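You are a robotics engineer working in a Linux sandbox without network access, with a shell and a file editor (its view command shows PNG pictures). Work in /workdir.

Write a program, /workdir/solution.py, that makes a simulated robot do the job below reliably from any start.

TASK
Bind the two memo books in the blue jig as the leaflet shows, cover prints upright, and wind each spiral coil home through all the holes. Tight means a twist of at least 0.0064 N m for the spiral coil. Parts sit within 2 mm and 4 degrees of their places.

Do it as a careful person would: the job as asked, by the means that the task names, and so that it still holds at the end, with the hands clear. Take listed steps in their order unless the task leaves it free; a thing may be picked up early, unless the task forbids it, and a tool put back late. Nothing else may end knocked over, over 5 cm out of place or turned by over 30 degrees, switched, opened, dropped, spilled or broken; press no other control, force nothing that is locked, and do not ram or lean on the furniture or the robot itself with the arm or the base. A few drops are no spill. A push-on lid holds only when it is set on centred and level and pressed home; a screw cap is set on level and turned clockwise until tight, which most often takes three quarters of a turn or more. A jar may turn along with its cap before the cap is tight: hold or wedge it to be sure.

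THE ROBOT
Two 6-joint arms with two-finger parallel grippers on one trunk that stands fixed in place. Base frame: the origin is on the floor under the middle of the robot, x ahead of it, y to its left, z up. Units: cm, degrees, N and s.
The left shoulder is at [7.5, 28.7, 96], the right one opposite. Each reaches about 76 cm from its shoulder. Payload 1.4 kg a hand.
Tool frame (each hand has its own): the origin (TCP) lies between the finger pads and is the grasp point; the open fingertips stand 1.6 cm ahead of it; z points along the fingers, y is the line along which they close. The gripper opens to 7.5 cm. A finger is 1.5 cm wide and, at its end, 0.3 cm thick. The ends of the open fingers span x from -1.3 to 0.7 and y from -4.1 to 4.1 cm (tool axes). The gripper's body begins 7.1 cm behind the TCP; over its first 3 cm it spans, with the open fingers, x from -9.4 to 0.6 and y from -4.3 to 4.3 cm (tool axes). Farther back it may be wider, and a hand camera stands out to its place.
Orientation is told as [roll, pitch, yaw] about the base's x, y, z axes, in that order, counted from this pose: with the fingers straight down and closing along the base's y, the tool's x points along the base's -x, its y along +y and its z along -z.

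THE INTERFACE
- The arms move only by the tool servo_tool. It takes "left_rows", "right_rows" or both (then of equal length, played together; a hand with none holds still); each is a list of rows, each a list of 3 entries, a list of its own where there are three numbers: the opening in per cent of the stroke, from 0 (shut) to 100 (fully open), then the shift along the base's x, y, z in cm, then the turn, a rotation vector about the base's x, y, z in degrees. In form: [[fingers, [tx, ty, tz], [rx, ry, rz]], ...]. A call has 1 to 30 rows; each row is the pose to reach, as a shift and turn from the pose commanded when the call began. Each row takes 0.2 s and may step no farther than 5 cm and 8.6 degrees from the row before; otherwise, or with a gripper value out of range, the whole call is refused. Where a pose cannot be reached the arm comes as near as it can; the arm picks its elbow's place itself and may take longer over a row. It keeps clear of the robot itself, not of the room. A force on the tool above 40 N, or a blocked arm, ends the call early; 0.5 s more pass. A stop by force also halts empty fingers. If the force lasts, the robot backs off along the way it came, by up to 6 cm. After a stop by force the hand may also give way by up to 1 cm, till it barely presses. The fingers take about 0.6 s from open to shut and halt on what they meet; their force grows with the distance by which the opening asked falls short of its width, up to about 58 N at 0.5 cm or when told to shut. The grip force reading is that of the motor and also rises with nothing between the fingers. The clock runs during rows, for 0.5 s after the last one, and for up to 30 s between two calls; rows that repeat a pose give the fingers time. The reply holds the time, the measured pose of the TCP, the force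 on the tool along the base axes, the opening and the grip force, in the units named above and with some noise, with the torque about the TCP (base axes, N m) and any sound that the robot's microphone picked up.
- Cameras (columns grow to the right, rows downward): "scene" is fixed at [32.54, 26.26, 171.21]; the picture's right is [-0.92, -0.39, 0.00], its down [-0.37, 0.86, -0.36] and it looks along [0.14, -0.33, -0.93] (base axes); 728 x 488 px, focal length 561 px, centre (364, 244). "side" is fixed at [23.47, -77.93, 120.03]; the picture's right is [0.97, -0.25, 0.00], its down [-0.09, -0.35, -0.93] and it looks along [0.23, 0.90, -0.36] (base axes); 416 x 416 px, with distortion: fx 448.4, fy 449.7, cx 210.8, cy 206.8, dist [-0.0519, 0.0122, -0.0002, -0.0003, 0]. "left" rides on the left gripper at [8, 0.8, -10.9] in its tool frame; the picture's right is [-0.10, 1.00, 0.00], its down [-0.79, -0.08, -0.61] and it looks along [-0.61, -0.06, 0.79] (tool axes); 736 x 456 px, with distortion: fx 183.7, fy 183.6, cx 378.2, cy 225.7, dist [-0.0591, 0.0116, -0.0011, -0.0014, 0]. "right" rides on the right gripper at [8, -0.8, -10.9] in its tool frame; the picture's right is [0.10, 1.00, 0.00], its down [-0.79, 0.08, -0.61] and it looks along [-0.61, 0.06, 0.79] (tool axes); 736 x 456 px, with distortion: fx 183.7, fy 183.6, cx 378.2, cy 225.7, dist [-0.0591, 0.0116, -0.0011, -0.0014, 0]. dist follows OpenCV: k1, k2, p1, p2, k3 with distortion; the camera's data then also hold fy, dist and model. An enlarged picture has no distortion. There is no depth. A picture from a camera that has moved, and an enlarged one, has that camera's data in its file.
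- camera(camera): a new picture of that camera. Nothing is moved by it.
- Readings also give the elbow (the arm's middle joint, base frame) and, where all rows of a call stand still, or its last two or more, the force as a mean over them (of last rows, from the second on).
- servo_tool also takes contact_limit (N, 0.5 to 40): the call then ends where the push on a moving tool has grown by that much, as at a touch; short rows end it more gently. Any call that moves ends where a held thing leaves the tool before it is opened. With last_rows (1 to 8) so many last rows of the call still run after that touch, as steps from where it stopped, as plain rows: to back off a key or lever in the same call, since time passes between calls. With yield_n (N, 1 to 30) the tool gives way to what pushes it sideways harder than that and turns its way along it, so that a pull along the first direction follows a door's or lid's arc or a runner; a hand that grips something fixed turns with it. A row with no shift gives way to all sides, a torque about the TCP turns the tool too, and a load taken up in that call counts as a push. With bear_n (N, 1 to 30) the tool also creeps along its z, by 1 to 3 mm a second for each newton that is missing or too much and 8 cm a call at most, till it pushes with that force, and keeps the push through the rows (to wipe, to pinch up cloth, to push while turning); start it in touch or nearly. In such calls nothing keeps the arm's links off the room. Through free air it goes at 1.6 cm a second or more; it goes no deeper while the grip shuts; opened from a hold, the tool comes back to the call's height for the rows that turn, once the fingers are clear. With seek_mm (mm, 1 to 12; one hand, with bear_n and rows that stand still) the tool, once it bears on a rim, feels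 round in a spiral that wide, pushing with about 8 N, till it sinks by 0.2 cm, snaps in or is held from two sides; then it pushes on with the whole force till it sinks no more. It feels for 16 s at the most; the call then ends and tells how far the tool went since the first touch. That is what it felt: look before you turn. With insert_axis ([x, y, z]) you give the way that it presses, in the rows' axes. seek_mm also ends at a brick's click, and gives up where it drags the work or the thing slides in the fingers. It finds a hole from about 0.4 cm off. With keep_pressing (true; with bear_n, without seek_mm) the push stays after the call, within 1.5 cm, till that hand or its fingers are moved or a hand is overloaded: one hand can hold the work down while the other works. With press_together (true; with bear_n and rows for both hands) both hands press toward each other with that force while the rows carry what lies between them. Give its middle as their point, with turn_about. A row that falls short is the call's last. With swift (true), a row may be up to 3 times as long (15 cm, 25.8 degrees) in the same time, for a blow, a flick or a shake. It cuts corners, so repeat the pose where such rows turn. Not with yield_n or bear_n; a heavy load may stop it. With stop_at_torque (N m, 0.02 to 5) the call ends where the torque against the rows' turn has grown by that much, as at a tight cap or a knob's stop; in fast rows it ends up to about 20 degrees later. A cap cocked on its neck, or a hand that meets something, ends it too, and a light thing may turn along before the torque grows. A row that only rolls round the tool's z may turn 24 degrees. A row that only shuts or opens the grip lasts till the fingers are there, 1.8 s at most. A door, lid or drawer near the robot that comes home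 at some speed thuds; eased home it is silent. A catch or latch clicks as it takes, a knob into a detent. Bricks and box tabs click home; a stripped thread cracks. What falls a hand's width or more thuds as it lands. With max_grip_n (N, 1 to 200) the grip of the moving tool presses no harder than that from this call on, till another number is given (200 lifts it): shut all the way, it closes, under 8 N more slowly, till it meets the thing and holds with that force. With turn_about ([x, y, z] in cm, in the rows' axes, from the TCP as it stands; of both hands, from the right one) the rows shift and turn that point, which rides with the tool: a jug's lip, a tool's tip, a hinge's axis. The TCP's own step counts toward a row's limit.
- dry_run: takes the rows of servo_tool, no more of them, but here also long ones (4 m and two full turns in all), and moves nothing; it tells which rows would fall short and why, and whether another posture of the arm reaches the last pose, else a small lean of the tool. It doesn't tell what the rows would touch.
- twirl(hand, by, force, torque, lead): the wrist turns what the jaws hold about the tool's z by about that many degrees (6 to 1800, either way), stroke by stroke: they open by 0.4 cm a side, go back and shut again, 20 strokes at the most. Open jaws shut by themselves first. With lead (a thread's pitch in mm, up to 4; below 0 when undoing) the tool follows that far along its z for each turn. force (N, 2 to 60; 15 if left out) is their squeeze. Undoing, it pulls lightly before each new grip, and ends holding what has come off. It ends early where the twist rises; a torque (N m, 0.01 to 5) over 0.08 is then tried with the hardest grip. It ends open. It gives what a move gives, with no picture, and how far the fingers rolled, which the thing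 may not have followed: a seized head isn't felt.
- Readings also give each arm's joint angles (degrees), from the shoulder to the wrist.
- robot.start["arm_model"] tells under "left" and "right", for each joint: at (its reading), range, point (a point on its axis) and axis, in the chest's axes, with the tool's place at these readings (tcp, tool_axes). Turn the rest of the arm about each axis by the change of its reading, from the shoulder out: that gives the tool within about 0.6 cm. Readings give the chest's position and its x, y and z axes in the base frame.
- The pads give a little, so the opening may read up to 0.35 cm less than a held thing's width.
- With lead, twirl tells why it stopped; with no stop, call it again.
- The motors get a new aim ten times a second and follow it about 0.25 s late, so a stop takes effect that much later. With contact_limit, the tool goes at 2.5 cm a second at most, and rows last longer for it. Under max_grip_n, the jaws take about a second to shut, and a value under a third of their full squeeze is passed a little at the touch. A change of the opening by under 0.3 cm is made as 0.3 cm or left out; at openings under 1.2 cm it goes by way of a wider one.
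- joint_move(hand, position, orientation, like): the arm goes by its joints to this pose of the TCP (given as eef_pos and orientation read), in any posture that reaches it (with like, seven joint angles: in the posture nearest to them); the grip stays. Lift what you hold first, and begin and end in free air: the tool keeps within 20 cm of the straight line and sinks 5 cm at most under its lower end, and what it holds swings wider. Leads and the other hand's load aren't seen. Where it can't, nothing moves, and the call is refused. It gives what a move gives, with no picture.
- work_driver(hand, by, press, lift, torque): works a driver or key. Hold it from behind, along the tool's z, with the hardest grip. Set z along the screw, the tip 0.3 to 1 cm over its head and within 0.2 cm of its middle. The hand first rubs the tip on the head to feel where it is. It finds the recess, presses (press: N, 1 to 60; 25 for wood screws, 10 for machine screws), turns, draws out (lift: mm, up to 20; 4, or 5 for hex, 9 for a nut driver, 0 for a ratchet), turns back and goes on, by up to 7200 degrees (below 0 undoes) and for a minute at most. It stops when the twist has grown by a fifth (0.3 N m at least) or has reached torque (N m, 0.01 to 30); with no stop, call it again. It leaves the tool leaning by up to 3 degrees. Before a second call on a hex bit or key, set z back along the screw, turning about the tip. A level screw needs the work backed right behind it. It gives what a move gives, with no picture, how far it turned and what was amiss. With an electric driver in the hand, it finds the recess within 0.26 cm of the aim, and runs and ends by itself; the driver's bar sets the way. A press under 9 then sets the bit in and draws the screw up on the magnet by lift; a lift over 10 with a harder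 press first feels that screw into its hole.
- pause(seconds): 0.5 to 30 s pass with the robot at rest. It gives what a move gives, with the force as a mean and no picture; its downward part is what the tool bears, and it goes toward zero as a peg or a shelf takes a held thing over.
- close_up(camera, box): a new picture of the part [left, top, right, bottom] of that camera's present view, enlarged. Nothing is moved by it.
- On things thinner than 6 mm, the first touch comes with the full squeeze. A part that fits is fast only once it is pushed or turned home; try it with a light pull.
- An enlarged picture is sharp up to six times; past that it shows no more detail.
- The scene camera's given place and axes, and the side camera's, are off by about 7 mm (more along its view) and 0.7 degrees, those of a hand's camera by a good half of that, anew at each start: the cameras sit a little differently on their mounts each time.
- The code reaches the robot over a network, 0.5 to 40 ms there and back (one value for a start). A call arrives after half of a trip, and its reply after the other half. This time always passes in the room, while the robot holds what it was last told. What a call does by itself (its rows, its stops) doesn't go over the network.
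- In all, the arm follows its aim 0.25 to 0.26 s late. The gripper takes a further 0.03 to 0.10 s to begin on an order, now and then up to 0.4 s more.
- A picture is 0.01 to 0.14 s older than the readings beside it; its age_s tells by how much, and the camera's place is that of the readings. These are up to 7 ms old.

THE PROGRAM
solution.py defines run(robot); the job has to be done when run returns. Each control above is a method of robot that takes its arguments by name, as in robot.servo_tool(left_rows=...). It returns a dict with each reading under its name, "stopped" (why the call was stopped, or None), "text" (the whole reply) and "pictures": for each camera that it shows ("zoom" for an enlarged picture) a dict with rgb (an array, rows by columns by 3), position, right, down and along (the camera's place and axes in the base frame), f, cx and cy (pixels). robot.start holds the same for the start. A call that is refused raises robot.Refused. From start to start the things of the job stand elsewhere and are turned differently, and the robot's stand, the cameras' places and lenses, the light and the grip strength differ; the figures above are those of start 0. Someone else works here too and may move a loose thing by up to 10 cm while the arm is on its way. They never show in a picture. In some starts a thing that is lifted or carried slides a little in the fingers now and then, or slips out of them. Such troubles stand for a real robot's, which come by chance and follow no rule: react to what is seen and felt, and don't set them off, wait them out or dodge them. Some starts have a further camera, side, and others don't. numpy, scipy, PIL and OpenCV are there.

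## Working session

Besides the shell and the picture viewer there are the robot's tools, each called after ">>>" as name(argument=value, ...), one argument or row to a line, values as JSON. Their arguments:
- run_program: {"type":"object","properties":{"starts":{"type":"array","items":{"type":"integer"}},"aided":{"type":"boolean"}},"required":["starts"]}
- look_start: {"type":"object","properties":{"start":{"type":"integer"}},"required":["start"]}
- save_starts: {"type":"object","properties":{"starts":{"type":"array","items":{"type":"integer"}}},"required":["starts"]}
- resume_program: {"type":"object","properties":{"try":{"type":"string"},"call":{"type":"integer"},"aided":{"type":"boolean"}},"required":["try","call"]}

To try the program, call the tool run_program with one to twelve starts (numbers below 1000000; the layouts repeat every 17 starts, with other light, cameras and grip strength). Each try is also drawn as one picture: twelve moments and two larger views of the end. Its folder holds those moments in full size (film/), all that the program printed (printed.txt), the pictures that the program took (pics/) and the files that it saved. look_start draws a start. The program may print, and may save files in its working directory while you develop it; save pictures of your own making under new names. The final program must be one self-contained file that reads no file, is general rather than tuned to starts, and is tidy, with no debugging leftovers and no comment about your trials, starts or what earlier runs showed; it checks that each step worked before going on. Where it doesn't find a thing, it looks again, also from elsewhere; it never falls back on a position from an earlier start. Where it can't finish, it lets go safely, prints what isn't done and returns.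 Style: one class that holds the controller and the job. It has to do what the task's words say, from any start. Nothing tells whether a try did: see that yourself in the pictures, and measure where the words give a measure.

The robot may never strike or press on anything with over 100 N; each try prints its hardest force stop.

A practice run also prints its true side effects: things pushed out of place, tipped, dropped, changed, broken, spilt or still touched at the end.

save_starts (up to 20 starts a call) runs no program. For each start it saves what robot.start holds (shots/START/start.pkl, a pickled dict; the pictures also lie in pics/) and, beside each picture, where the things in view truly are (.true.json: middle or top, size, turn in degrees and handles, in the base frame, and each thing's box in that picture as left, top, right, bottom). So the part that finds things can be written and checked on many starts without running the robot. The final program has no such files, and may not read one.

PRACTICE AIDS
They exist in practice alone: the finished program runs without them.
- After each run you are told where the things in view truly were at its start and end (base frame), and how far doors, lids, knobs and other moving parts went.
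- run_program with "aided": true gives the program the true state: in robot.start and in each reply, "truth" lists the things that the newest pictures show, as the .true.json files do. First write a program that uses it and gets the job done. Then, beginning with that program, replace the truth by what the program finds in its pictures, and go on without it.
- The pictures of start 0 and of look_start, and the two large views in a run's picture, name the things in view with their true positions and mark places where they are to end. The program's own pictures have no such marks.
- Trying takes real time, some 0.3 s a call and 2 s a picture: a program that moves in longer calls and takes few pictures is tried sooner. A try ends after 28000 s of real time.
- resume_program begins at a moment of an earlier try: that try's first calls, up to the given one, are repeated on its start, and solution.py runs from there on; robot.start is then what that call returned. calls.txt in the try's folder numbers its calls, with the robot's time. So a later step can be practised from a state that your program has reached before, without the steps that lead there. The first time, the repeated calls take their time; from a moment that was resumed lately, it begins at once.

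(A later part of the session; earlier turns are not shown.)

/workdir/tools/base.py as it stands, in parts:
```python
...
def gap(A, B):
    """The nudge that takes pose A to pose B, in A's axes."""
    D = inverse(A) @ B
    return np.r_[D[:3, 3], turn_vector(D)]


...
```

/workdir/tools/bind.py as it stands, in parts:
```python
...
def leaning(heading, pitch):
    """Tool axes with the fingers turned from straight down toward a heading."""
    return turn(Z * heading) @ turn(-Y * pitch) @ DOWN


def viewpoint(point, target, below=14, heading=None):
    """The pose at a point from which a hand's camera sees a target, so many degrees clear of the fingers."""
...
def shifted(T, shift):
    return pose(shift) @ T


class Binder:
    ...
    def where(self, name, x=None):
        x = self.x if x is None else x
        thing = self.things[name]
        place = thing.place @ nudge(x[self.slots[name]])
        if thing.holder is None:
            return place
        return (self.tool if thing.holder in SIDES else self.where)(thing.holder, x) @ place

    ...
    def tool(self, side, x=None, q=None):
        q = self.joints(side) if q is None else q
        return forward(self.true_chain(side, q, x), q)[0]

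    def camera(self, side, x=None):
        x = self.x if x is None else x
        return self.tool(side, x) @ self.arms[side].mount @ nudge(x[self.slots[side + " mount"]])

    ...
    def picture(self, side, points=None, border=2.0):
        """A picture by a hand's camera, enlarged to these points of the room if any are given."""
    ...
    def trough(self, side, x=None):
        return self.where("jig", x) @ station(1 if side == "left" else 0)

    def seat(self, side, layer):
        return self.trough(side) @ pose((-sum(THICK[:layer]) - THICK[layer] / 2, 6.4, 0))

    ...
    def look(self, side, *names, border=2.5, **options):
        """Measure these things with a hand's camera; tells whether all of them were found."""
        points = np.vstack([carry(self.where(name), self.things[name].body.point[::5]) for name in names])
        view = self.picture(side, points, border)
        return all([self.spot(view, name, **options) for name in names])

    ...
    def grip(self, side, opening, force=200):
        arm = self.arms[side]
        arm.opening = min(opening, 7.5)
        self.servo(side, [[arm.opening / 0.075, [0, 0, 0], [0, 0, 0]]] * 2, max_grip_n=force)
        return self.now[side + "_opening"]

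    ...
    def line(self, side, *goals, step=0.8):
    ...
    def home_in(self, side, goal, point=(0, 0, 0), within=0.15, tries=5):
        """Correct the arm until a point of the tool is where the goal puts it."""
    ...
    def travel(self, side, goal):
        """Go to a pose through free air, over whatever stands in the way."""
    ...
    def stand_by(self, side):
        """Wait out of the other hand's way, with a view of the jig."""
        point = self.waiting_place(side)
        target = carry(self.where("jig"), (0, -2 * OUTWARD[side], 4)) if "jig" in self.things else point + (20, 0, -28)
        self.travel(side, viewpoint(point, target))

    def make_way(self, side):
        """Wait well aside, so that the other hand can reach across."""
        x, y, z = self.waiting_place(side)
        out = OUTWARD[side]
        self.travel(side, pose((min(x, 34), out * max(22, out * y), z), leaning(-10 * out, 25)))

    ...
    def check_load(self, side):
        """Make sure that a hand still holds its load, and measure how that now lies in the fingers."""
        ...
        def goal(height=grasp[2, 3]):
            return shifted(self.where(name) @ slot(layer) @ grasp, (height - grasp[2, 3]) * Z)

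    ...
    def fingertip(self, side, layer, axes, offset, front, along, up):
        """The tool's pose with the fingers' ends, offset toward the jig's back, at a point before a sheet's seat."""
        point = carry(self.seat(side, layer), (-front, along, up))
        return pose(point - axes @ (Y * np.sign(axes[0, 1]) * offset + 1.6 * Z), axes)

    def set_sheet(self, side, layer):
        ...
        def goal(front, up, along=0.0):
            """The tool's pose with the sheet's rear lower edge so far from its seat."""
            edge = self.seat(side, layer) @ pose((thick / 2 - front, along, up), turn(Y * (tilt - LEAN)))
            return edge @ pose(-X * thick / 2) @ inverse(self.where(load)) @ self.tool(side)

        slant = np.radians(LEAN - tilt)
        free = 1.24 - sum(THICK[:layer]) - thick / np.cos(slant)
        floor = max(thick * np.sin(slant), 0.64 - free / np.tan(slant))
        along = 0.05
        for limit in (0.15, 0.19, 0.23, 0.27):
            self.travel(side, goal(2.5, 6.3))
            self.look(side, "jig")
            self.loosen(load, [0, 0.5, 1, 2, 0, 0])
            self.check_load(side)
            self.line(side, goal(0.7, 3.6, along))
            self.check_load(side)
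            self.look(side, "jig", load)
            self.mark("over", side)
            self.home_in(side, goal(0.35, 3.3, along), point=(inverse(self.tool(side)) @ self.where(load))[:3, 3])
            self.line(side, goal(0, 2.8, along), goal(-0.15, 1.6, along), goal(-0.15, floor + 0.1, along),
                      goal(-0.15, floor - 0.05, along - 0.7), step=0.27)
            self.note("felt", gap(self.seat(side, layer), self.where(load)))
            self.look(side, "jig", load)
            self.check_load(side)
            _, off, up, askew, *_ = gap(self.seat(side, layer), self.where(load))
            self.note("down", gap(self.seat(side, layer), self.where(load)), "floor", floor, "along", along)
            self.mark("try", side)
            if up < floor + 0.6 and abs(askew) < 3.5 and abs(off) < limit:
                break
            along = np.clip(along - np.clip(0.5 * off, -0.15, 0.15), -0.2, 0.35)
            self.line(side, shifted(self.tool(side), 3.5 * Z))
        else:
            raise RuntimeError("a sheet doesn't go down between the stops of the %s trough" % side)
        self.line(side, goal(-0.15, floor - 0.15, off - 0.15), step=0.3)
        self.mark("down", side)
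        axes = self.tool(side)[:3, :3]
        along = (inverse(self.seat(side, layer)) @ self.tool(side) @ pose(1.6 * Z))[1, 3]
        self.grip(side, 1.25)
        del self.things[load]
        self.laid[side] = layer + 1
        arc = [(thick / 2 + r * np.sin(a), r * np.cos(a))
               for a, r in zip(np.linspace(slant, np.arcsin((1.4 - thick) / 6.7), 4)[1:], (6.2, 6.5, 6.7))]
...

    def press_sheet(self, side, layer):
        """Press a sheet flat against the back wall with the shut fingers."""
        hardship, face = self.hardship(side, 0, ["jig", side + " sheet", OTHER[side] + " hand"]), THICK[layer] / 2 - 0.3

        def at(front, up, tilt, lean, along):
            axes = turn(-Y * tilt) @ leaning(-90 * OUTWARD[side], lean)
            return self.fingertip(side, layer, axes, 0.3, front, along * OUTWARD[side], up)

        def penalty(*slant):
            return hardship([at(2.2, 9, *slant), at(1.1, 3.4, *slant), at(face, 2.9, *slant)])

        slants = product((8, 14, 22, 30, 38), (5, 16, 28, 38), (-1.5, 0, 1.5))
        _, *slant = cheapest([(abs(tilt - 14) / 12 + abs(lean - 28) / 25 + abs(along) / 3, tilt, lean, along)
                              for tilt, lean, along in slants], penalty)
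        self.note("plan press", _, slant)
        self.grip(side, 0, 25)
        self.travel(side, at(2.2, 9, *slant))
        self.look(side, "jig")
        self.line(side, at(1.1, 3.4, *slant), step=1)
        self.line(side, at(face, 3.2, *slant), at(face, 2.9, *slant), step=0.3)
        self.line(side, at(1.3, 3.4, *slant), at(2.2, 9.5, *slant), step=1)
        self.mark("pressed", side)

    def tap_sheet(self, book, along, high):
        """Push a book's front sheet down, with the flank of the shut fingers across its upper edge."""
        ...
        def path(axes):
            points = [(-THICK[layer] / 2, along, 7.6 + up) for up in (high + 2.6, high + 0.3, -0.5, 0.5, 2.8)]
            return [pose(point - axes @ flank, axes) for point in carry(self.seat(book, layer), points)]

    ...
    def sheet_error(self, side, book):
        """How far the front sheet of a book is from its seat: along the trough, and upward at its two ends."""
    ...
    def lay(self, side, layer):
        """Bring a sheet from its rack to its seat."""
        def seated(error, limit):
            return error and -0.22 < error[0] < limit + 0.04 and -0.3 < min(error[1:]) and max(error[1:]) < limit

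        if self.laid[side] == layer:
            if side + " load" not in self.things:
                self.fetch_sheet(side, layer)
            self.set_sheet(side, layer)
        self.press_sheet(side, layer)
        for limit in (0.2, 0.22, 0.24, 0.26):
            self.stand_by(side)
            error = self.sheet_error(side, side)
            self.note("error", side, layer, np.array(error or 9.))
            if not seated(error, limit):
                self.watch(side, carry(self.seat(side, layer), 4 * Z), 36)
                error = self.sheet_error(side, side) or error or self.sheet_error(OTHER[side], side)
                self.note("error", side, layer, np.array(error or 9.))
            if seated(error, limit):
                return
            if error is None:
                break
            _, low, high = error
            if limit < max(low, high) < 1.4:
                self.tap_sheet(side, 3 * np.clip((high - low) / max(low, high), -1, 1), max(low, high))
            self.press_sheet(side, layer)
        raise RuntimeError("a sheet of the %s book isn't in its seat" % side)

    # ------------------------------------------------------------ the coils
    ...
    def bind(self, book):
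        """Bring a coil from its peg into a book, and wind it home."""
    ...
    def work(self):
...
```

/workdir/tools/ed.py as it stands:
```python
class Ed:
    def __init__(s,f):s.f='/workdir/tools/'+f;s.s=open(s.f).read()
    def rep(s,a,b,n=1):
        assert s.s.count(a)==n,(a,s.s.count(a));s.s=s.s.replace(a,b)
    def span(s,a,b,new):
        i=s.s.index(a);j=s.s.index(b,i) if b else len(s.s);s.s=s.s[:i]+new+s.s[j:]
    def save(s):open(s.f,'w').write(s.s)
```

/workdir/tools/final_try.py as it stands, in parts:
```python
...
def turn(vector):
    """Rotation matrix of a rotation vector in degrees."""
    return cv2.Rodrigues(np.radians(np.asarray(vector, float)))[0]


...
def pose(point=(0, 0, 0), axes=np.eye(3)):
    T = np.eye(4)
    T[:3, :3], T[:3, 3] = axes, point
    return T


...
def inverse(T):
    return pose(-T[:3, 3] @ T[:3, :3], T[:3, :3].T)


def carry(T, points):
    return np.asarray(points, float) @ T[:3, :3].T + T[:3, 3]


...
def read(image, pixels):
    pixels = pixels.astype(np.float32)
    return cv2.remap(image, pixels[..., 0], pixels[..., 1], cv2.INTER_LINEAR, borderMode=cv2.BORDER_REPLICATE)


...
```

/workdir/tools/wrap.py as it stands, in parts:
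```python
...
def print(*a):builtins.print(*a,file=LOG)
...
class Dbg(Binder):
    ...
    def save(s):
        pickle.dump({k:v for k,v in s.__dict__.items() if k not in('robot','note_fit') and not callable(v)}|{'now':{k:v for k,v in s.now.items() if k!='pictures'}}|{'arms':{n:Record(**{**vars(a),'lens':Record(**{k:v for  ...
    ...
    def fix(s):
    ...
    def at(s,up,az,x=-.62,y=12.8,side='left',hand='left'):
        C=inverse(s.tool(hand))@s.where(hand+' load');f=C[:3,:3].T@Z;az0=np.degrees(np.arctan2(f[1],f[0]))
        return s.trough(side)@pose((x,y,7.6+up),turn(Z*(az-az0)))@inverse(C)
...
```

>>> resume_program(
  try="097_start220",
  call=285,
  aided=true,
)

```text
start 220: the program ran to its end; ended at 435 s after 1 calls; force stops 0; side effects: w coil cover0 is still touched; picture: runs/106_start220/film.png
truly, at the start (base frame, cm): back board middle [43.5, 35.6, 78.4], turned -60.0 degrees; squared block middle [40.4, 33.8, 78.4], turned -60.0 degrees; ruled block middle [37.3, 32.0, 78.4], turned -60.0 degrees; front cover middle [34.1, 30.2, 78.4], turned -60.0 degrees; back board middle [40.2, -15.4, 78.4], turned -112.0 degrees; squared block middle [36.9, -14.0, 78.4], turned -112.0 degrees; ruled block middle [33.6, -12.7, 78.4], turned -112.0 degrees; front cover middle [30.2, -11.3, 78.4], turned -112.0 degrees; spiral coil middle [30.9, 18.9, 80.1], turned -56.0 degrees; spiral coil middle [35.3, 12.2, 80.1], turned -56.0 degrees; sheet rack middle [38.8, 32.9, 75.3], turned -60.0 degrees; sheet rack middle [35.2, -13.4, 75.3], turned -112.0 degrees; peg board middle [33.1, 15.5, 76.1], turned -56.0 degrees; parts bin middle [12.0, 64.0, 109.3], turned 0.0 degrees
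truly, at the end (base frame, cm): back board middle [52.4, 17.0, 79.3], turned -90.0 degrees; squared block middle [52.1, 17.0, 79.4], turned -90.0 degrees; ruled block middle [51.7, 17.0, 79.5], turned -90.0 degrees; front cover middle [49.6, 16.9, 80.6], turned -90.0 degrees; back board middle [52.4, 1.6, 79.3], turned -90.0 degrees; squared block middle [52.1, 1.6, 79.4], turned -90.0 degrees; ruled block middle [51.7, 1.6, 79.5], turned -90.0 degrees; front cover middle [30.1, -11.3, 78.4], turned -112.0 degrees; spiral coil middle [30.9, 18.9, 80.1], turned -56.0 degrees; spiral coil middle [35.3, 12.2, 80.1], turned -56.0 degrees; peg board middle [33.1, 15.5, 76.1], turned -56.0 degrees; sheet rack middle [38.9, 33.0, 75.3], turned -59.0 degrees; leaflet middle [70.0, 7.1, 87.3], turned -90.0 degrees; sheet rack middle [35.1, -13.4, 75.3], turned -112.0 degrees
[[49.55, 15.56, 81.54], [14.0, -29.2, -99.2], [13.7, 35.5, 0.0, 98.5, 27.9, 63.1, -77.5], [-2.2, 3.6, 7.0]]
{'name': 'front cover', 'centre': [49.6, 16.9, 80.6], 'yaw': -90.0, 'tilt': 13, 'foot_top_z': [76.8, 84.3]}
```

```bash
cd /workdir/tools; python3 - <<'E'
from ed import Ed
e=Ed('bind.py')
e.rep('''        along = 0.05
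        for limit''','''        along, deep = 0.05, -0.15
        for limit''')
e.rep('''            self.line(side, goal(0, 2.8, along), goal(-0.15, 1.6, along), goal(-0.15, floor + 0.1, along),
                      goal(-0.15, floor - 0.05, along - 0.7), step=0.27)''','''            self.line(side, goal(deep + 0.15, 2.8, along), goal(deep, 1.6, along), goal(deep, floor + 0.1, along),
                      goal(deep, floor - 0.05, along - 0.7), step=0.27)''')
e.rep('''            _, off, up, askew, *_ = gap(self.seat(side, layer), self.where(load))''','''            back, off, up, askew, *_ = gap(self.seat(side, layer), self.where(load))''')
e.rep('''            if up < floor + 0.6 and abs(askew) < 3.5 and abs(off) < limit:
                break
            along = np.clip(along - np.clip(0.5 * off, -0.15, 0.15), -0.2, 0.35)
''','''            if up < floor + 2 * limit and back > -limit - free / 2 and abs(askew) < 3.5 and abs(off) < limit:
                break
            along = np.clip(along - np.clip(0.5 * off, -0.15, 0.15), -0.2, 0.35)
            deep += np.clip(back, -0.15, 0)
''')
e.rep('''        self.line(side, goal(-0.15, floor - 0.15, off - 0.15), step=0.3)''','''        self.line(side, goal(deep, floor - 0.15, off - 0.15), step=0.3)''')
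e.rep('''    def press_sheet(self, side, layer):
        """Press a sheet flat against the back wall with the shut fingers."""''','''    def press_sheet(self, side, layer, rub=()):
        """Press a sheet flat against the back wall with the shut fingers; rubbing along frees it from a stop."""''')
e.rep('''        self.line(side, at(face, 3.2, *slant), at(face, 2.9, *slant), step=0.3)
''','''        rubs = [shifted(at(face, 2.9, *slant), self.trough(side)[:3, 1] * way) for way in rub]
        self.line(side, at(face, 3.2, *slant), at(face, 2.9, *slant), *rubs, step=0.3)
''')
e.rep('''            _, low, high = error
            if limit < max(low, high) < 1.4:
                self.tap_sheet(side, 3 * np.clip((high - low) / max(low, high), -1, 1), max(low, high))
            self.press_sheet(side, layer)
''','''            _, low, high = error
            self.press_sheet(side, layer, (0.9, -0.9, 0))
            if limit < max(low, high) < 1.4:
                self.tap_sheet(side, 3 * np.clip((high - low) / max(low, high), -1, 1), max(low, high))
                self.press_sheet(side, layer)
''')
e.save()
E
cat > /workdir/solution.py <<'E'
import sys; sys.path.insert(0,'/workdir/tools')
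from wrap import *
def show(d,tag):
    r=d.robot.camera(camera="scene")
    builtins.print(tag,[(t['centre'],t['yaw'],t['foot_top_z']) for t in r["truth"] if 44<t["centre"][0]<56 and t["centre"][1]>10 and t['name'] in('front cover','back board')])
def run(robot):
    d=Dbg(robot,'/workdir/runs/103_start220/state286.pkl').fix()
    builtins.print(d.sheet_error('left','left'));show(d,'before')
    d.press_sheet('left',3,(0.9,-0.9,0));d.stand_by('left');show(d,'rubbed');builtins.print(d.sheet_error('left','left'))
    d.lay('left',3);show(d,'laid')
E
```

```text
(no output)
```

>>> resume_program(
  try="097_start220",
  call=296,
  aided=true,
)

```text
start 220: the program crashed; ended at 760 s after 123 calls; force stops 0; side effects: none; picture: runs/107_start220/film.png
truly, at the start (base frame, cm): back board middle [43.5, 35.6, 78.4], turned -60.0 degrees; squared block middle [40.4, 33.8, 78.4], turned -60.0 degrees; ruled block middle [37.3, 32.0, 78.4], turned -60.0 degrees; front cover middle [34.1, 30.2, 78.4], turned -60.0 degrees; back board middle [40.2, -15.4, 78.4], turned -112.0 degrees; squared block middle [36.9, -14.0, 78.4], turned -112.0 degrees; ruled block middle [33.6, -12.7, 78.4], turned -112.0 degrees; front cover middle [30.2, -11.3, 78.4], turned -112.0 degrees; spiral coil middle [30.9, 18.9, 80.1], turned -56.0 degrees; spiral coil middle [35.3, 12.2, 80.1], turned -56.0 degrees; sheet rack middle [38.8, 32.9, 75.3], turned -60.0 degrees; sheet rack middle [35.2, -13.4, 75.3], turned -112.0 degrees; peg board middle [33.1, 15.5, 76.1], turned -56.0 degrees; parts bin middle [12.0, 64.0, 109.3], turned 0.0 degrees
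truly, at the end (base frame, cm): back board middle [52.3, 17.0, 79.4], turned -91.0 degrees; squared block middle [52.0, 17.0, 79.4], turned -91.0 degrees; ruled block middle [51.6, 17.0, 79.5], turned -91.0 degrees; front cover middle [51.5, 17.0, 80.3], turned -91.0 degrees; back board middle [52.4, 1.6, 79.3], turned -90.0 degrees; squared block middle [52.1, 1.6, 79.4], turned -90.0 degrees; ruled block middle [51.7, 1.6, 79.5], turned -90.0 degrees; front cover middle [30.1, -11.3, 78.4], turned -112.0 degrees; spiral coil middle [30.9, 18.9, 80.1], turned -56.0 degrees; spiral coil middle [35.3, 12.2, 80.1], turned -56.0 degrees; peg board middle [33.1, 15.5, 76.1], turned -56.0 degrees; leaflet middle [70.0, 7.1, 87.3], turned -90.0 degrees; sheet rack middle [38.9, 33.0, 75.3], turned -59.0 degrees; sheet rack middle [35.1, -13.4, 75.3], turned -112.0 degrees
(np.float64(-0.0028990292257127237), np.float64(0.8624225953465496), np.float64(0.4513148813530508))
before [([52.3, 17.0, 79.4], -91.0, [75.6, 83.1]), ([51.5, 17.0, 80.3], -91.0, [76.4, 84.3])]
rubbed [([52.3, 17.0, 79.4], -91.0, [75.6, 83.1]), ([51.5, 17.0, 80.3], -91.0, [76.3, 84.3])]
(np.float64(-0.008975916962629782), np.float64(0.8516262474518064), np.float64(0.43733651619998937))
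Traceback (most recent call last):
  File "solution.py", line 10, in run
    d.lay('left',3);show(d,'laid')
    ~~~~~^^^^^^^^^^
  File "/workdir/tools/bind.py", line 741, in lay
    raise RuntimeError("a sheet of the %s book isn't in its seat" % side)
RuntimeError: a sheet of the left book isn't in its seat
```

```bash
cat > /workdir/solution.py <<'E'
import sys; sys.path.insert(0,'/workdir/tools')
from wrap import *
def run(robot):
    d=Dbg(robot,'/workdir/runs/103_start220/state286.pkl').fix()
    T=d.trough('left');p=carry(T,(-1,0,2))
    d.make_way('left')
    for k,(off,h) in enumerate([((-8,-3,9),None),((-3,-7,12),70),((-9,4,6),None)]):
        d.travel('right',viewpoint(p+off,p,16,h))
        v=d.picture('right',carry(T,box((-2,1),(-1,2),(0,8.5))),.5)
        cv2.imwrite(f'look{k}.png',((v.rgb[::-1,::-1,::-1]/255.)**.7*255).astype('u1'))
    d.stand_by('right');d.stand_by('left')
    p=carry(T,(-1,12.7,2))
    for k,(off,h) in enumerate([((-8,2,8),None)]):
        d.travel('left',viewpoint(p+off,p,16,h))
        v=d.picture('left',carry(T,box((-2,1),(11,14),(0,8.5))),.5)
        cv2.imwrite(f'look{k+3}.png',((v.rgb[::-1,::-1,::-1]/255.)**.7*255).astype('u1'))
E
```

```text
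(no output)
```

>>> resume_program(
  try="097_start220",
  call=296,
)

```text
start 220: the program crashed; ended at 477 s after 8 calls; force stops 0; side effects: none; picture: runs/108_start220/film.png
truly, at the start (base frame, cm): back board middle [43.5, 35.6, 78.4], turned -60.0 degrees; squared block middle [40.4, 33.8, 78.4], turned -60.0 degrees; ruled block middle [37.3, 32.0, 78.4], turned -60.0 degrees; front cover middle [34.1, 30.2, 78.4], turned -60.0 degrees; back board middle [40.2, -15.4, 78.4], turned -112.0 degrees; squared block middle [36.9, -14.0, 78.4], turned -112.0 degrees; ruled block middle [33.6, -12.7, 78.4], turned -112.0 degrees; front cover middle [30.2, -11.3, 78.4], turned -112.0 degrees; spiral coil middle [30.9, 18.9, 80.1], turned -56.0 degrees; spiral coil middle [35.3, 12.2, 80.1], turned -56.0 degrees; sheet rack middle [38.8, 32.9, 75.3], turned -60.0 degrees; sheet rack middle [35.2, -13.4, 75.3], turned -112.0 degrees; peg board middle [33.1, 15.5, 76.1], turned -56.0 degrees; parts bin middle [12.0, 64.0, 109.3], turned 0.0 degrees
truly, at the end (base frame, cm): back board middle [52.3, 17.0, 79.4], turned -91.0 degrees; squared block middle [52.0, 17.0, 79.4], turned -91.0 degrees; ruled block middle [51.6, 17.0, 79.5], turned -91.0 degrees; front cover middle [51.5, 17.0, 80.3], turned -91.0 degrees; back board middle [52.4, 1.6, 79.3], turned -90.0 degrees; squared block middle [52.1, 1.6, 79.4], turned -90.0 degrees; ruled block middle [51.7, 1.6, 79.5], turned -90.0 degrees; front cover middle [30.1, -11.3, 78.4], turned -112.0 degrees; spiral coil middle [30.9, 18.9, 80.1], turned -56.0 degrees; spiral coil middle [35.3, 12.2, 80.1], turned -56.0 degrees; peg board middle [33.1, 15.5, 76.1], turned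 -56.0 degrees; sheet rack middle [38.9, 33.0, 75.3], turned -59.0 degrees; leaflet middle [70.0, 7.1, 87.3], turned -90.0 degrees; sheet rack middle [35.1, -13.4, 75.3], turned -112.0 degrees; parts bin middle [12.0, 64.0, 109.3], turned 0.0 degrees
Traceback (most recent call last):
  File "solution.py", line 8, in run
    d.travel('right',viewpoint(p+off,p,16,h))
    ~~~~~~~~^^^^^^^^^^^^^^^^^^^^^^^^^^^^^^^^^
  File "/workdir/tools/bind.py", line 423, in travel
    self.drive(side, best[1])
    ~~~~~~~~~~^^^^^^^^^^^^^^^
  File "/workdir/tools/bind.py", line 290, in drive
    raise RuntimeError("a move of the %s arm was cut short (%s)" % (side, why))
RuntimeError: a move of the right arm was cut short (out of reach)
```

```bash
cd /workdir; python3 - <<'E'
import cv2,glob,numpy as np
M=[]
for f in sorted(glob.glob('runs/108_*/look*.png')):
    im=cv2.imread(f);k=700/im.shape[0];M.append(cv2.resize(im,None,fx=k,fy=k,interpolation=cv2.INTER_CUBIC));print(im.shape)
cv2.imwrite('v/a.png',np.vstack([np.hstack(M[:2]),np.hstack(M[2:])]) if len(M)==4 and M[0].shape==M[1].shape==M[2].shape==M[3].shape else np.hstack(M))
E
```

```text
(454, 736, 3)
(454, 736, 3)
```

View /workdir/v/a.png

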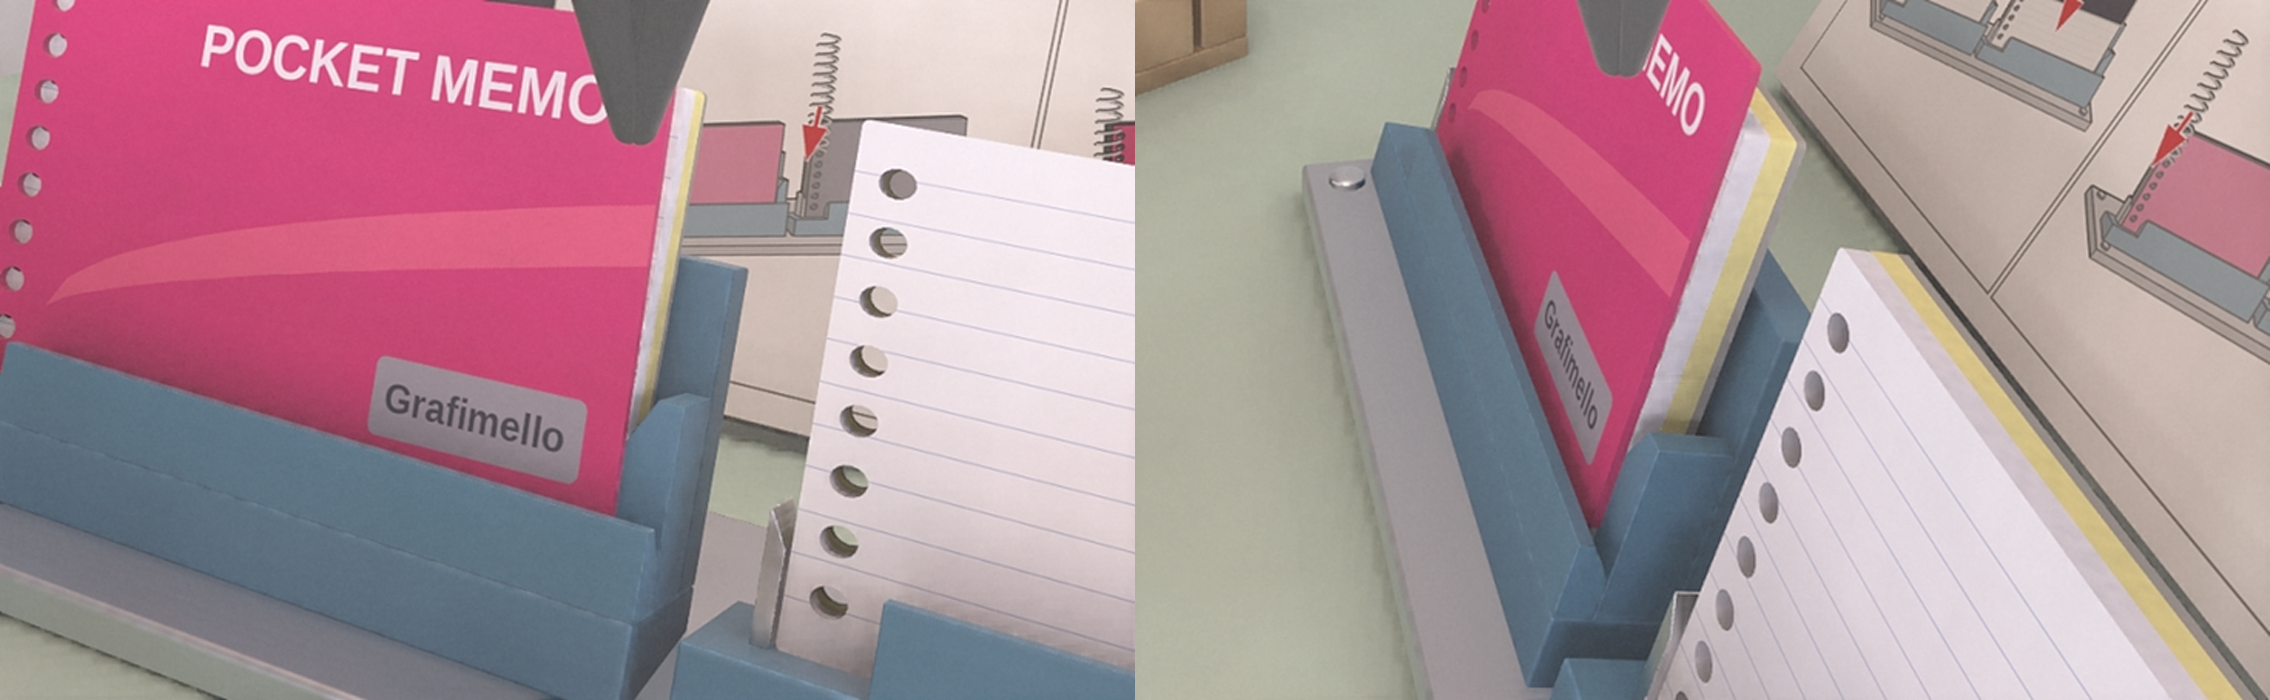

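```bash
cat > /workdir/solution.py <<'E'
import sys; sys.path.insert(0,'/workdir/tools')
from wrap import *
def show(d,tag):
    r=d.robot.camera(camera="scene")
    builtins.print(tag,[(t['centre'],t['yaw'],t['foot_top_z']) for t in r["truth"] if 44<t["centre"][0]<56 and t["centre"][1]>10 and t['name'] in('front cover','back board')],d.now['left_ft_force'],gap(d.seat('left',3),d.tool('left')@pose(1.6*Z))[:3])
def run(robot):
    d=Dbg(robot,'/workdir/runs/103_start220/state286.pkl').fix();side='left';layer=3
    def at(front,along,up,tilt=14,lean=28):
        return d.fingertip(side,layer,turn(-Y*tilt)@leaning(-90,lean),0.3,front,along,up)
    d.grip(side,0,25);d.travel(side,at(2.2,0,9));d.look(side,'jig')
    for al,over in((0,.3),(0,.7),(-3.5,.7),(-3.5,1.1)):
        f=.1-over
        d.line(side,at(1.1,al,3.4),step=1);show(d,'free')
        d.line(side,at(f,al,3.0),step=.3);show(d,f'press {al} {over}')
        d.line(side,at(f,al+1.5,3.0),step=.3);show(d,'rub')
    d.line(side,at(1.3,0,3.4),at(2.2,0,9.5),step=1);show(d,'end')
E
```

```text
(no output)
```

>>> resume_program(
  try="097_start220",
  call=296,
  aided=true,
)

```text
start 220: the program ran to its end; ended at 490 s after 29 calls; force stops 0; side effects: none; picture: runs/109_start220/film.png
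truly, at the start (base frame, cm): back board middle [43.5, 35.6, 78.4], turned -60.0 degrees; squared block middle [40.4, 33.8, 78.4], turned -60.0 degrees; ruled block middle [37.3, 32.0, 78.4], turned -60.0 degrees; front cover middle [34.1, 30.2, 78.4], turned -60.0 degrees; back board middle [40.2, -15.4, 78.4], turned -112.0 degrees; squared block middle [36.9, -14.0, 78.4], turned -112.0 degrees; ruled block middle [33.6, -12.7, 78.4], turned -112.0 degrees; front cover middle [30.2, -11.3, 78.4], turned -112.0 degrees; spiral coil middle [30.9, 18.9, 80.1], turned -56.0 degrees; spiral coil middle [35.3, 12.2, 80.1], turned -56.0 degrees; sheet rack middle [38.8, 32.9, 75.3], turned -60.0 degrees; sheet rack middle [35.2, -13.4, 75.3], turned -112.0 degrees; peg board middle [33.1, 15.5, 76.1], turned -56.0 degrees; parts bin middle [12.0, 64.0, 109.3], turned 0.0 degrees
truly, at the end (base frame, cm): back board middle [52.3, 17.0, 79.4], turned -91.0 degrees; squared block middle [52.0, 17.0, 79.4], turned -91.0 degrees; ruled block middle [51.6, 17.0, 79.5], turned -91.0 degrees; front cover middle [51.5, 17.1, 80.3], turned -91.0 degrees; back board middle [52.4, 1.6, 79.3], turned -90.0 degrees; squared block middle [52.1, 1.6, 79.4], turned -90.0 degrees; ruled block middle [51.7, 1.6, 79.5], turned -90.0 degrees; front cover middle [30.1, -11.3, 78.4], turned -112.0 degrees; spiral coil middle [30.9, 18.9, 80.1], turned -56.0 degrees; spiral coil middle [35.3, 12.2, 80.1], turned -56.0 degrees; peg board middle [33.1, 15.5, 76.1], turned -56.0 degrees; leaflet middle [70.0, 7.1, 87.3], turned -90.0 degrees; sheet rack middle [38.9, 33.0, 75.3], turned -59.0 degrees; sheet rack middle [35.1, -13.4, 75.3], turned -112.0 degrees
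free [([52.3, 17.0, 79.4], -91.0, [75.6, 83.1]), ([51.5, 17.0, 80.3], -91.0, [76.4, 84.3])] [0.5, 0.2, 2.1] [-1.38  0.13  3.28]
press 0 0.3 [([52.3, 17.0, 79.4], -91.0, [75.6, 83.1]), ([51.5, 17.0, 80.3], -91.0, [76.3, 84.3])] [-7.2, 1.3, 1.8] [-0.34 -0.13  2.79]
rub [([52.3, 17.0, 79.4], -91.0, [75.6, 83.1]), ([51.5, 17.0, 80.3], -91.0, [76.3, 84.3])] [4.6, -0.6, -1.4] [-0.34  1.44  2.53]
free [([52.3, 17.0, 79.4], -91.0, [75.6, 83.1]), ([51.5, 17.0, 80.3], -91.0, [76.3, 84.3])] [6.8, -0.1, -1.4] [-1.13  0.07  3.32]
press 0 0.7 [([52.3, 17.0, 79.4], -91.0, [75.6, 83.1]), ([51.5, 17.0, 80.3], -91.0, [76.3, 84.3])] [-7.4, 1.7, 1.9] [-0.32 -0.01  2.39]
rub [([52.3, 17.0, 79.4], -91.0, [75.6, 83.1]), ([51.5, 17.0, 80.3], -91.0, [76.3, 84.3])] [3.0, -1.0, -1.9] [-0.32  1.11  2.28]
free [([52.3, 17.0, 79.4], -91.0, [75.6, 83.1]), ([51.5, 17.0, 80.3], -91.0, [76.3, 84.3])] [4.8, -0.6, -0.7] [-1.3  -3.45  3.17]
press -3.5 0.7 [([52.3, 17.0, 79.4], -91.0, [75.6, 83.1]), ([51.5, 17.0, 80.3], -91.0, [76.3, 84.3])] [-5.9, 0.6, 0.5] [-0.41 -3.29  2.36]
rub [([52.3, 17.0, 79.4], -91.0, [75.6, 83.1]), ([51.5, 17.0, 80.3], -91.0, [76.3, 84.3])] [3.0, -1.0, -1.8] [-0.42 -2.23  2.33]
free [([52.3, 17.0, 79.4], -91.0, [75.6, 83.1]), ([51.5, 17.0, 80.3], -91.0, [76.3, 84.3])] [5.0, -0.8, -1.5] [-1.28 -3.43  3.24]
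press -3.5 1.1 [([52.3, 17.0, 79.4], -91.0, [75.6, 83.1]), ([51.5, 17.0, 80.3], -91.0, [76.3, 84.3])] [-8.8, -0.2, 2.0] [-0.42 -3.66  2.31]
rub [([52.3, 17.0, 79.4], -91.0, [75.6, 83.1]), ([51.5, 17.0, 80.3], -91.0, [76.3, 84.3])] [4.0, -2.1, -0.6] [-0.35 -2.29  2.06]
end [([52.3, 17.0, 79.4], -91.0, [75.6, 83.1]), ([51.5, 17.1, 80.3], -91.0, [76.3, 84.3])] [0.6, -0.9, -3.0] [-2.32  0.26  9.63]
```

```bash
cd /workdir/tools; python3 - <<'E'
from ed import Ed
e=Ed('bind.py')
e.rep('''    def press_sheet(self, side, layer, rub=()):
        """Press a sheet flat against the back wall with the shut fingers; rubbing along frees it from a stop."""''','''    def press_sheet(self, side, layer):
        """Press a sheet flat against the back wall with the shut fingers."""''')
e.rep('''        rubs = [shifted(at(face, 2.9, *slant), self.trough(side)[:3, 1] * way) for way in rub]
        self.line(side, at(face, 3.2, *slant), at(face, 2.9, *slant), *rubs, step=0.3)
''','''        self.line(side, at(face, 3.2, *slant), at(face, 2.9, *slant), step=0.3)
''')
e.rep('''            self.press_sheet(side, layer, (0.9, -0.9, 0))
            if limit < max(low, high) < 1.4:
                self.tap_sheet(side, 3 * np.clip((high - low) / max(low, high), -1, 1), max(low, high))
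                self.press_sheet(side, layer)
''','''            if limit < max(low, high) < 1.4:
                self.tap_sheet(side, 3 * np.clip((high - low) / max(low, high), -1, 1), max(low, high))
            self.press_sheet(side, layer)
''')
e.save()
import glob,re,numpy as np
R=[]
for f in glob.glob('/workdir/runs/0[89]*/log.txt'):
    layer=None
    for l in open(f):
        m=re.match(r'   plan (left|right) (\d)',l)
        if m:layer=int(m[2])
        m=re.match(r'   down \[(.*)\] floor (\S+)',l)
        if m and layer is not None:R.append([layer,*map(float,m[1].split()),float(m[2])])
R=np.array(R)
for k in range(4):
    r=R[R[:,0]==k];print(k,len(r),'back',np.percentile(r[:,1],[0,5,50,100]).round(2),'up-floor',np.percentile(r[:,3]-r[:,7],[0,50,95,100]).round(2),'off',np.percentile(r[:,2],[0,5,50,95,100]).round(2))
E
cat > /workdir/solution.py <<'E'
import sys,inspect,textwrap; sys.path.insert(0,'/workdir/tools')
from wrap import *
src=textwrap.dedent(inspect.getsource(Binder.set_sheet)).replace("along, deep = 0.05, -0.15","along, deep = 0.05, (-0.15, -0.15, 0.2, 0.2 if side == 'left' else 0.08)[layer]")
exec(src,vars(bind));Binder.set_sheet=bind.set_sheet
def run(robot):
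    d=Dbg(robot);d.bind=lambda book:None;d.work()
E
```

```text
0 42 back [-0.12 -0.09 -0.02  0.05] up-floor [-0.1  -0.03  0.08  0.1 ] off [-0.08 -0.04  0.01  0.09  0.11]
1 38 back [-0.09 -0.04  0.02  0.12] up-floor [-0.15 -0.06  0.04  0.13] off [-0.06 -0.03 -0.    0.07  0.08]
2 38 back [-0.05 -0.02  0.03  0.11] up-floor [-0.11 -0.04  0.02  0.08] off [-0.05 -0.03  0.02  0.1   0.12]
3 38 back [-0.01 -0.    0.05  0.11] up-floor [-0.2  -0.04  0.05  0.08] off [-0.07 -0.06  0.    0.07  0.08]
```

>>> run_program(
  starts=[220,3,8,15],
)

```text
start 220: the program ran to its end; ended at 505 s after 324 calls; force stops 0; side effects: none; picture: runs/110_start220/film.png
truly, at the start (base frame, cm): back board middle [43.5, 35.6, 78.4], turned -60.0 degrees; squared block middle [40.4, 33.8, 78.4], turned -60.0 degrees; ruled block middle [37.3, 32.0, 78.4], turned -60.0 degrees; front cover middle [34.1, 30.2, 78.4], turned -60.0 degrees; back board middle [40.2, -15.4, 78.4], turned -112.0 degrees; squared block middle [36.9, -14.0, 78.4], turned -112.0 degrees; ruled block middle [33.6, -12.7, 78.4], turned -112.0 degrees; front cover middle [30.2, -11.3, 78.4], turned -112.0 degrees; spiral coil middle [30.9, 18.9, 80.1], turned -56.0 degrees; spiral coil middle [35.3, 12.2, 80.1], turned -56.0 degrees; sheet rack middle [38.8, 32.9, 75.3], turned -60.0 degrees; sheet rack middle [35.2, -13.4, 75.3], turned -112.0 degrees; peg board middle [33.1, 15.5, 76.1], turned -56.0 degrees; parts bin middle [12.0, 64.0, 109.3], turned 0.0 degrees
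truly, at the end (base frame, cm): back board middle [52.4, 17.0, 79.3], turned -90.0 degrees; squared block middle [52.1, 17.0, 79.4], turned -90.0 degrees; ruled block middle [51.7, 17.0, 79.5], turned -90.0 degrees; front cover middle [51.4, 17.0, 79.6], turned -90.0 degrees; back board middle [52.4, 1.6, 79.3], turned -90.0 degrees; squared block middle [52.1, 1.6, 79.4], turned -90.0 degrees; ruled block middle [51.7, 1.6, 79.5], turned -90.0 degrees; front cover middle [51.4, 1.6, 79.6], turned -90.0 degrees; spiral coil middle [30.9, 18.9, 80.1], turned -56.0 degrees; spiral coil middle [35.3, 12.2, 80.1], turned -56.0 degrees; sheet rack middle [35.1, -13.4, 75.3], turned -113.0 degrees; sheet rack middle [38.9, 33.0, 75.3], turned -59.0 degrees; peg board middle [33.1, 15.5, 76.1], turned -56.0 degrees; leaflet middle [70.0, 7.1, 87.3], turned -90.0 degrees; parts bin middle [12.0, 64.0, 109.3], turned 0.0 degrees
Both books are bound.

start 3: the program ran to its end; ended at 525 s after 318 calls; force stops 0; side effects: none; picture: runs/110_start3/film.png
truly, at the start (base frame, cm): back board middle [43.8, 23.6, 78.4], turned -103.0 degrees; squared block middle [40.3, 24.5, 78.4], turned -103.0 degrees; ruled block middle [36.8, 25.3, 78.4], turned -103.0 degrees; front cover middle [33.3, 26.1, 78.4], turned -103.0 degrees; back board middle [45.8, -8.8, 78.4], turned -63.0 degrees; squared block middle [42.6, -10.5, 78.4], turned -63.0 degrees; ruled block middle [39.4, -12.1, 78.4], turned -63.0 degrees; front cover middle [36.2, -13.8, 78.4], turned -63.0 degrees; spiral coil middle [36.0, 10.2, 80.1], turned -119.0 degrees; spiral coil middle [32.2, 3.2, 80.1], turned -119.0 degrees; sheet rack middle [38.5, 24.8, 75.3], turned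 -103.0 degrees; peg board middle [34.1, 6.7, 76.1], turned -119.0 degrees; type galley middle [41.5, -65.5, 74.4], turned -90.0 degrees; sheet rack middle [41.0, -11.3, 75.3], turned -63.0 degrees; leaflet middle [70.2, 13.4, 87.3], turned -89.0 degrees
truly, at the end (base frame, cm): back board middle [52.4, 17.0, 79.3], turned -90.0 degrees; squared block middle [52.1, 17.0, 79.4], turned -90.0 degrees; ruled block middle [51.7, 17.0, 79.5], turned -90.0 degrees; front cover middle [51.4, 17.0, 79.6], turned -90.0 degrees; back board middle [52.4, 1.6, 79.3], turned -90.0 degrees; squared block middle [52.1, 1.6, 79.4], turned -90.0 degrees; ruled block middle [51.7, 1.6, 79.5], turned -90.0 degrees; front cover middle [51.4, 1.7, 79.6], turned -90.0 degrees; spiral coil middle [36.0, 10.2, 80.1], turned -119.0 degrees; spiral coil middle [32.2, 3.2, 80.1], turned -119.0 degrees; sheet rack middle [38.4, 24.9, 75.3], turned -103.0 degrees; sheet rack middle [41.0, -11.3, 75.3], turned -64.0 degrees; peg board middle [34.1, 6.7, 76.1], turned -119.0 degrees; parts bin middle [12.0, 64.0, 109.3], turned 0.0 degrees; leaflet middle [70.2, 13.4, 87.3], turned -89.0 degrees
Both books are bound.

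start 8: the program ran to its end; ended at 564 s after 337 calls; force stops 0; side effects: none; picture: runs/110_start8/film.png
truly, at the start (base frame, cm): back board middle [58.6, 36.7, 78.4], turned -86.0 degrees; squared block middle [55.0, 36.4, 78.4], turned -86.0 degrees; ruled block middle [51.4, 36.2, 78.4], turned -86.0 degrees; front cover middle [47.8, 35.9, 78.4], turned -86.0 degrees; back board middle [48.5, -6.2, 78.4], turned -89.0 degrees; squared block middle [44.9, -6.3, 78.4], turned -89.0 degrees; ruled block middle [41.3, -6.3, 78.4], turned -89.0 degrees; front cover middle [37.7, -6.4, 78.4], turned -89.0 degrees; spiral coil middle [47.9, 16.4, 80.1], turned -87.0 degrees; spiral coil middle [48.3, 8.4, 80.1], turned -87.0 degrees; sheet rack middle [43.1, -6.3, 75.3], turned -89.0 degrees; peg board middle [48.1, 12.4, 76.1], turned -87.0 degrees; sheet rack middle [53.2, 36.3, 75.3], turned -86.0 degrees; parts bin middle [17.0, 64.0, 109.3], turned 0.0 degrees
truly, at the end (base frame, cm): back board middle [57.4, 17.0, 79.3], turned -90.0 degrees; squared block middle [57.1, 17.0, 79.4], turned -90.0 degrees; ruled block middle [56.7, 17.0, 79.5], turned -90.0 degrees; front cover middle [56.4, 17.0, 79.6], turned -90.0 degrees; back board middle [57.4, 1.6, 79.3], turned -90.0 degrees; squared block middle [57.1, 1.6, 79.4], turned -90.0 degrees; ruled block middle [56.7, 1.6, 79.5], turned -90.0 degrees; front cover middle [56.4, 1.6, 79.6], turned -90.0 degrees; spiral coil middle [47.9, 16.4, 80.1], turned -87.0 degrees; spiral coil middle [48.3, 8.4, 80.1], turned -87.0 degrees; sheet rack middle [43.1, -6.3, 75.3], turned -89.0 degrees; peg board middle [48.1, 12.4, 76.1], turned -87.0 degrees; sheet rack middle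 [53.1, 36.3, 75.3], turned -86.0 degrees; parts bin middle [17.0, 64.0, 109.3], turned 0.0 degrees; leaflet middle [74.9, 3.9, 87.3], turned -84.0 degrees
Both books are bound.

start 15: the program ran to its end; ended at 532 s after 328 calls; force stops 0; side effects: none; picture: runs/110_start15/film.png
truly, at the start (base frame, cm): back board middle [55.3, 24.1, 78.4], turned -65.0 degrees; squared block middle [52.0, 22.6, 78.4], turned -65.0 degrees; ruled block middle [48.8, 21.1, 78.4], turned -65.0 degrees; front cover middle [45.5, 19.6, 78.4], turned -65.0 degrees; back board middle [49.8, -17.4, 78.4], turned -81.0 degrees; squared block middle [46.2, -18.0, 78.4], turned -81.0 degrees; ruled block middle [42.7, -18.6, 78.4], turned -81.0 degrees; front cover middle [39.1, -19.1, 78.4], turned -81.0 degrees; spiral coil middle [41.6, 9.0, 80.1], turned -96.0 degrees; spiral coil middle [40.7, 1.1, 80.1], turned -96.0 degrees; peg board middle [41.2, 5.0, 76.1], turned -96.0 degrees; sheet rack middle [44.4, -18.3, 75.3], turned -81.0 degrees; sheet rack middle [50.4, 21.9, 75.3], turned -65.0 degrees
truly, at the end (base frame, cm): back board middle [62.4, 7.0, 79.3], turned -90.0 degrees; squared block middle [62.1, 7.0, 79.4], turned -90.0 degrees; ruled block middle [61.7, 7.0, 79.5], turned -90.0 degrees; front cover middle [61.4, 7.0, 79.6], turned -90.0 degrees; back board middle [62.4, -8.4, 79.3], turned -90.0 degrees; squared block middle [62.1, -8.4, 79.4], turned -90.0 degrees; ruled block middle [61.7, -8.4, 79.5], turned -90.0 degrees; front cover middle [61.4, -8.4, 79.6], turned -90.0 degrees; spiral coil middle [41.6, 9.0, 80.1], turned -96.0 degrees; spiral coil middle [40.7, 1.1, 80.1], turned -96.0 degrees; sheet rack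 middle [44.5, -18.3, 75.3], turned -81.0 degrees; peg board middle [41.2, 5.0, 76.1], turned -96.0 degrees; sheet rack middle [50.1, 21.7, 75.3], turned -65.0 degrees; leaflet middle [77.4, 6.4, 87.3], turned -81.0 degrees; parts bin middle [22.0, 54.0, 109.3], turned 0.0 degrees
Both books are bound.
```

```bash
cd /workdir/runs; for d in 110_*; do echo $d; grep -h "^   down\|^   error\|touch" $d/log.txt | tail -n +9 | sed 's/  */ /g'; done
```

```text
110_start15
 down [ 0.04 0.05 0.48 0.55 -37.61 0.55] floor 0.46 along 0.05
 error left 2 [-0.02 -0.08 -0.04]
 down [ -0.03 0.01 0.29 1.18 -29.79 0.08] floor 0.31 along 0.05
 error right 2 [-0.11 -0.04 0.05]
 down [ 0.02 0.03 0.77 1.03 -37.46 0.59] floor 0.65 along 0.05
 error left 3 [ 0.06 -0.08 -0.06]
 down [ 0.04 -0.01 0.55 0.85 -29.42 0.22] floor 0.62 along 0.05
 error right 3 [ 0.01 -0.07 -0.08]
110_start220
 down [ 0.05 0.01 0.26 0.64 -29.52 0.49] floor 0.31 along 0.05
 error left 2 [-0.03 -0.09 -0.04]
 down [ -0.02 -0.01 0.39 1.1 -30. 0.23] floor 0.31 along 0.05
 error right 2 [-0.05 -0.05 -0.02]
 down [ 0.04 0.01 0.58 1.02 -29.57 0.46] floor 0.62 along 0.05
 error left 3 [ 0.06 -0.07 -0.03]
 down [ -0.04 -0.07 0.69 0.74 -29.07 0.38] floor 0.62 along 0.05
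 error right 3 [-0.01 -0.07 -0.07]
110_start3
 down [ 0.09 0.07 0.2 0.7 -29.38 0.64] floor 0.31 along 0.05
 error left 2 [ 0.01 -0.09 -0.13]
 down [ -0.02 0.03 0.38 1.09 -29.48 0.14] floor 0.31 along 0.05
 error right 2 [-0.02 -0.06 -0.1 ]
 down [ 0.03 0.01 0.61 0.8 -29.46 0.45] floor 0.62 along 0.05
 error left 3 [ 0.05 -0.07 -0.03]
 down [ 0.02 -0.1 0.68 0.72 -29.8 0.36] floor 0.62 along 0.05
 error right 3 [ 0.07 -0.06 -0.08]
110_start8
 down [ 0.05 -0. 0.15 0.1 -25.48 0.57] floor 0.21 along 0.05
 error left 2 [-0.03 -0.08 -0.1 ]
 down [ -0.01 0. 0.33 1.15 -29.32 0.05] floor 0.31 along 0.05
 error right 2 [ 0.02 -0.09 -0.07]
 down [ -0.01 0. 0.67 0.76 -25.35 0.63] floor 0.6 along 0.05
 error left 3 [ 0.05 -0.07 -0.03]
 down [ 0.04 -0.02 0.6 0.95 -29.81 0.11] floor 0.62 along 0.05
 error right 3 [-0.02 -0.07 -0.07]
```

```bash
cd /workdir/runs; for d in 110_start220 110_start8; do grep "== over" $d/log.txt | tail -2; done; cat > /workdir/solution.py <<'E'
import sys,os,glob; sys.path.insert(0,'/workdir/tools')
from wrap import *
def run(robot):
    f=open('/workdir/tools/which.txt').read().split()
    self=d=Dbg(robot,f[0]).fix();side=f[1];layer=3;load=side+' load';thick=.2;tilt=d.things[load].tilt
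    def goal(front, up, along=0.0):
        edge = self.seat(side, layer) @ pose((thick / 2 - front, along, up), turn(Y * (tilt - LEAN)))
        return edge @ pose(-X * thick / 2) @ inverse(self.where(load)) @ self.tool(side)
    floor=.62
    for along in (-.1,-.2,-.3,-.4,.2,.3,.4):
        for v,first in(('old',[(0,2.8)]),('new',[(-.15,3.1),(-.25,2.8)])):
            self.line(side, goal(0.7, 3.6, along));self.check_load(side)
            self.home_in(side, goal(0.35, 3.3, along), point=(inverse(self.tool(side)) @ self.where(load))[:3, 3])
            self.line(side, *[goal(*p, along) for p in first], goal(-.15, 1.6, along), goal(-.15, floor + 0.1, along),goal(-.15, floor - 0.05, along - 0.7), step=0.27)
            self.look(side, "jig", load);self.check_load(side)
            builtins.print(v,along,gap(self.seat(side, layer), self.where(load)))
            self.line(side, shifted(self.tool(side), 3.5 * Z))
E
n=$(grep "== over left" 110_start220/log.txt | tail -1 | awk '{print $5}'); echo /workdir/runs/110_start220/state$n.pkl left > /workdir/tools/which.txt; echo $n
```

```text
== over left call 272 t=421.7
== over right call 306 t=474.7
== over left call 282 t=472.0
== over right call 317 t=528.8
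272
```

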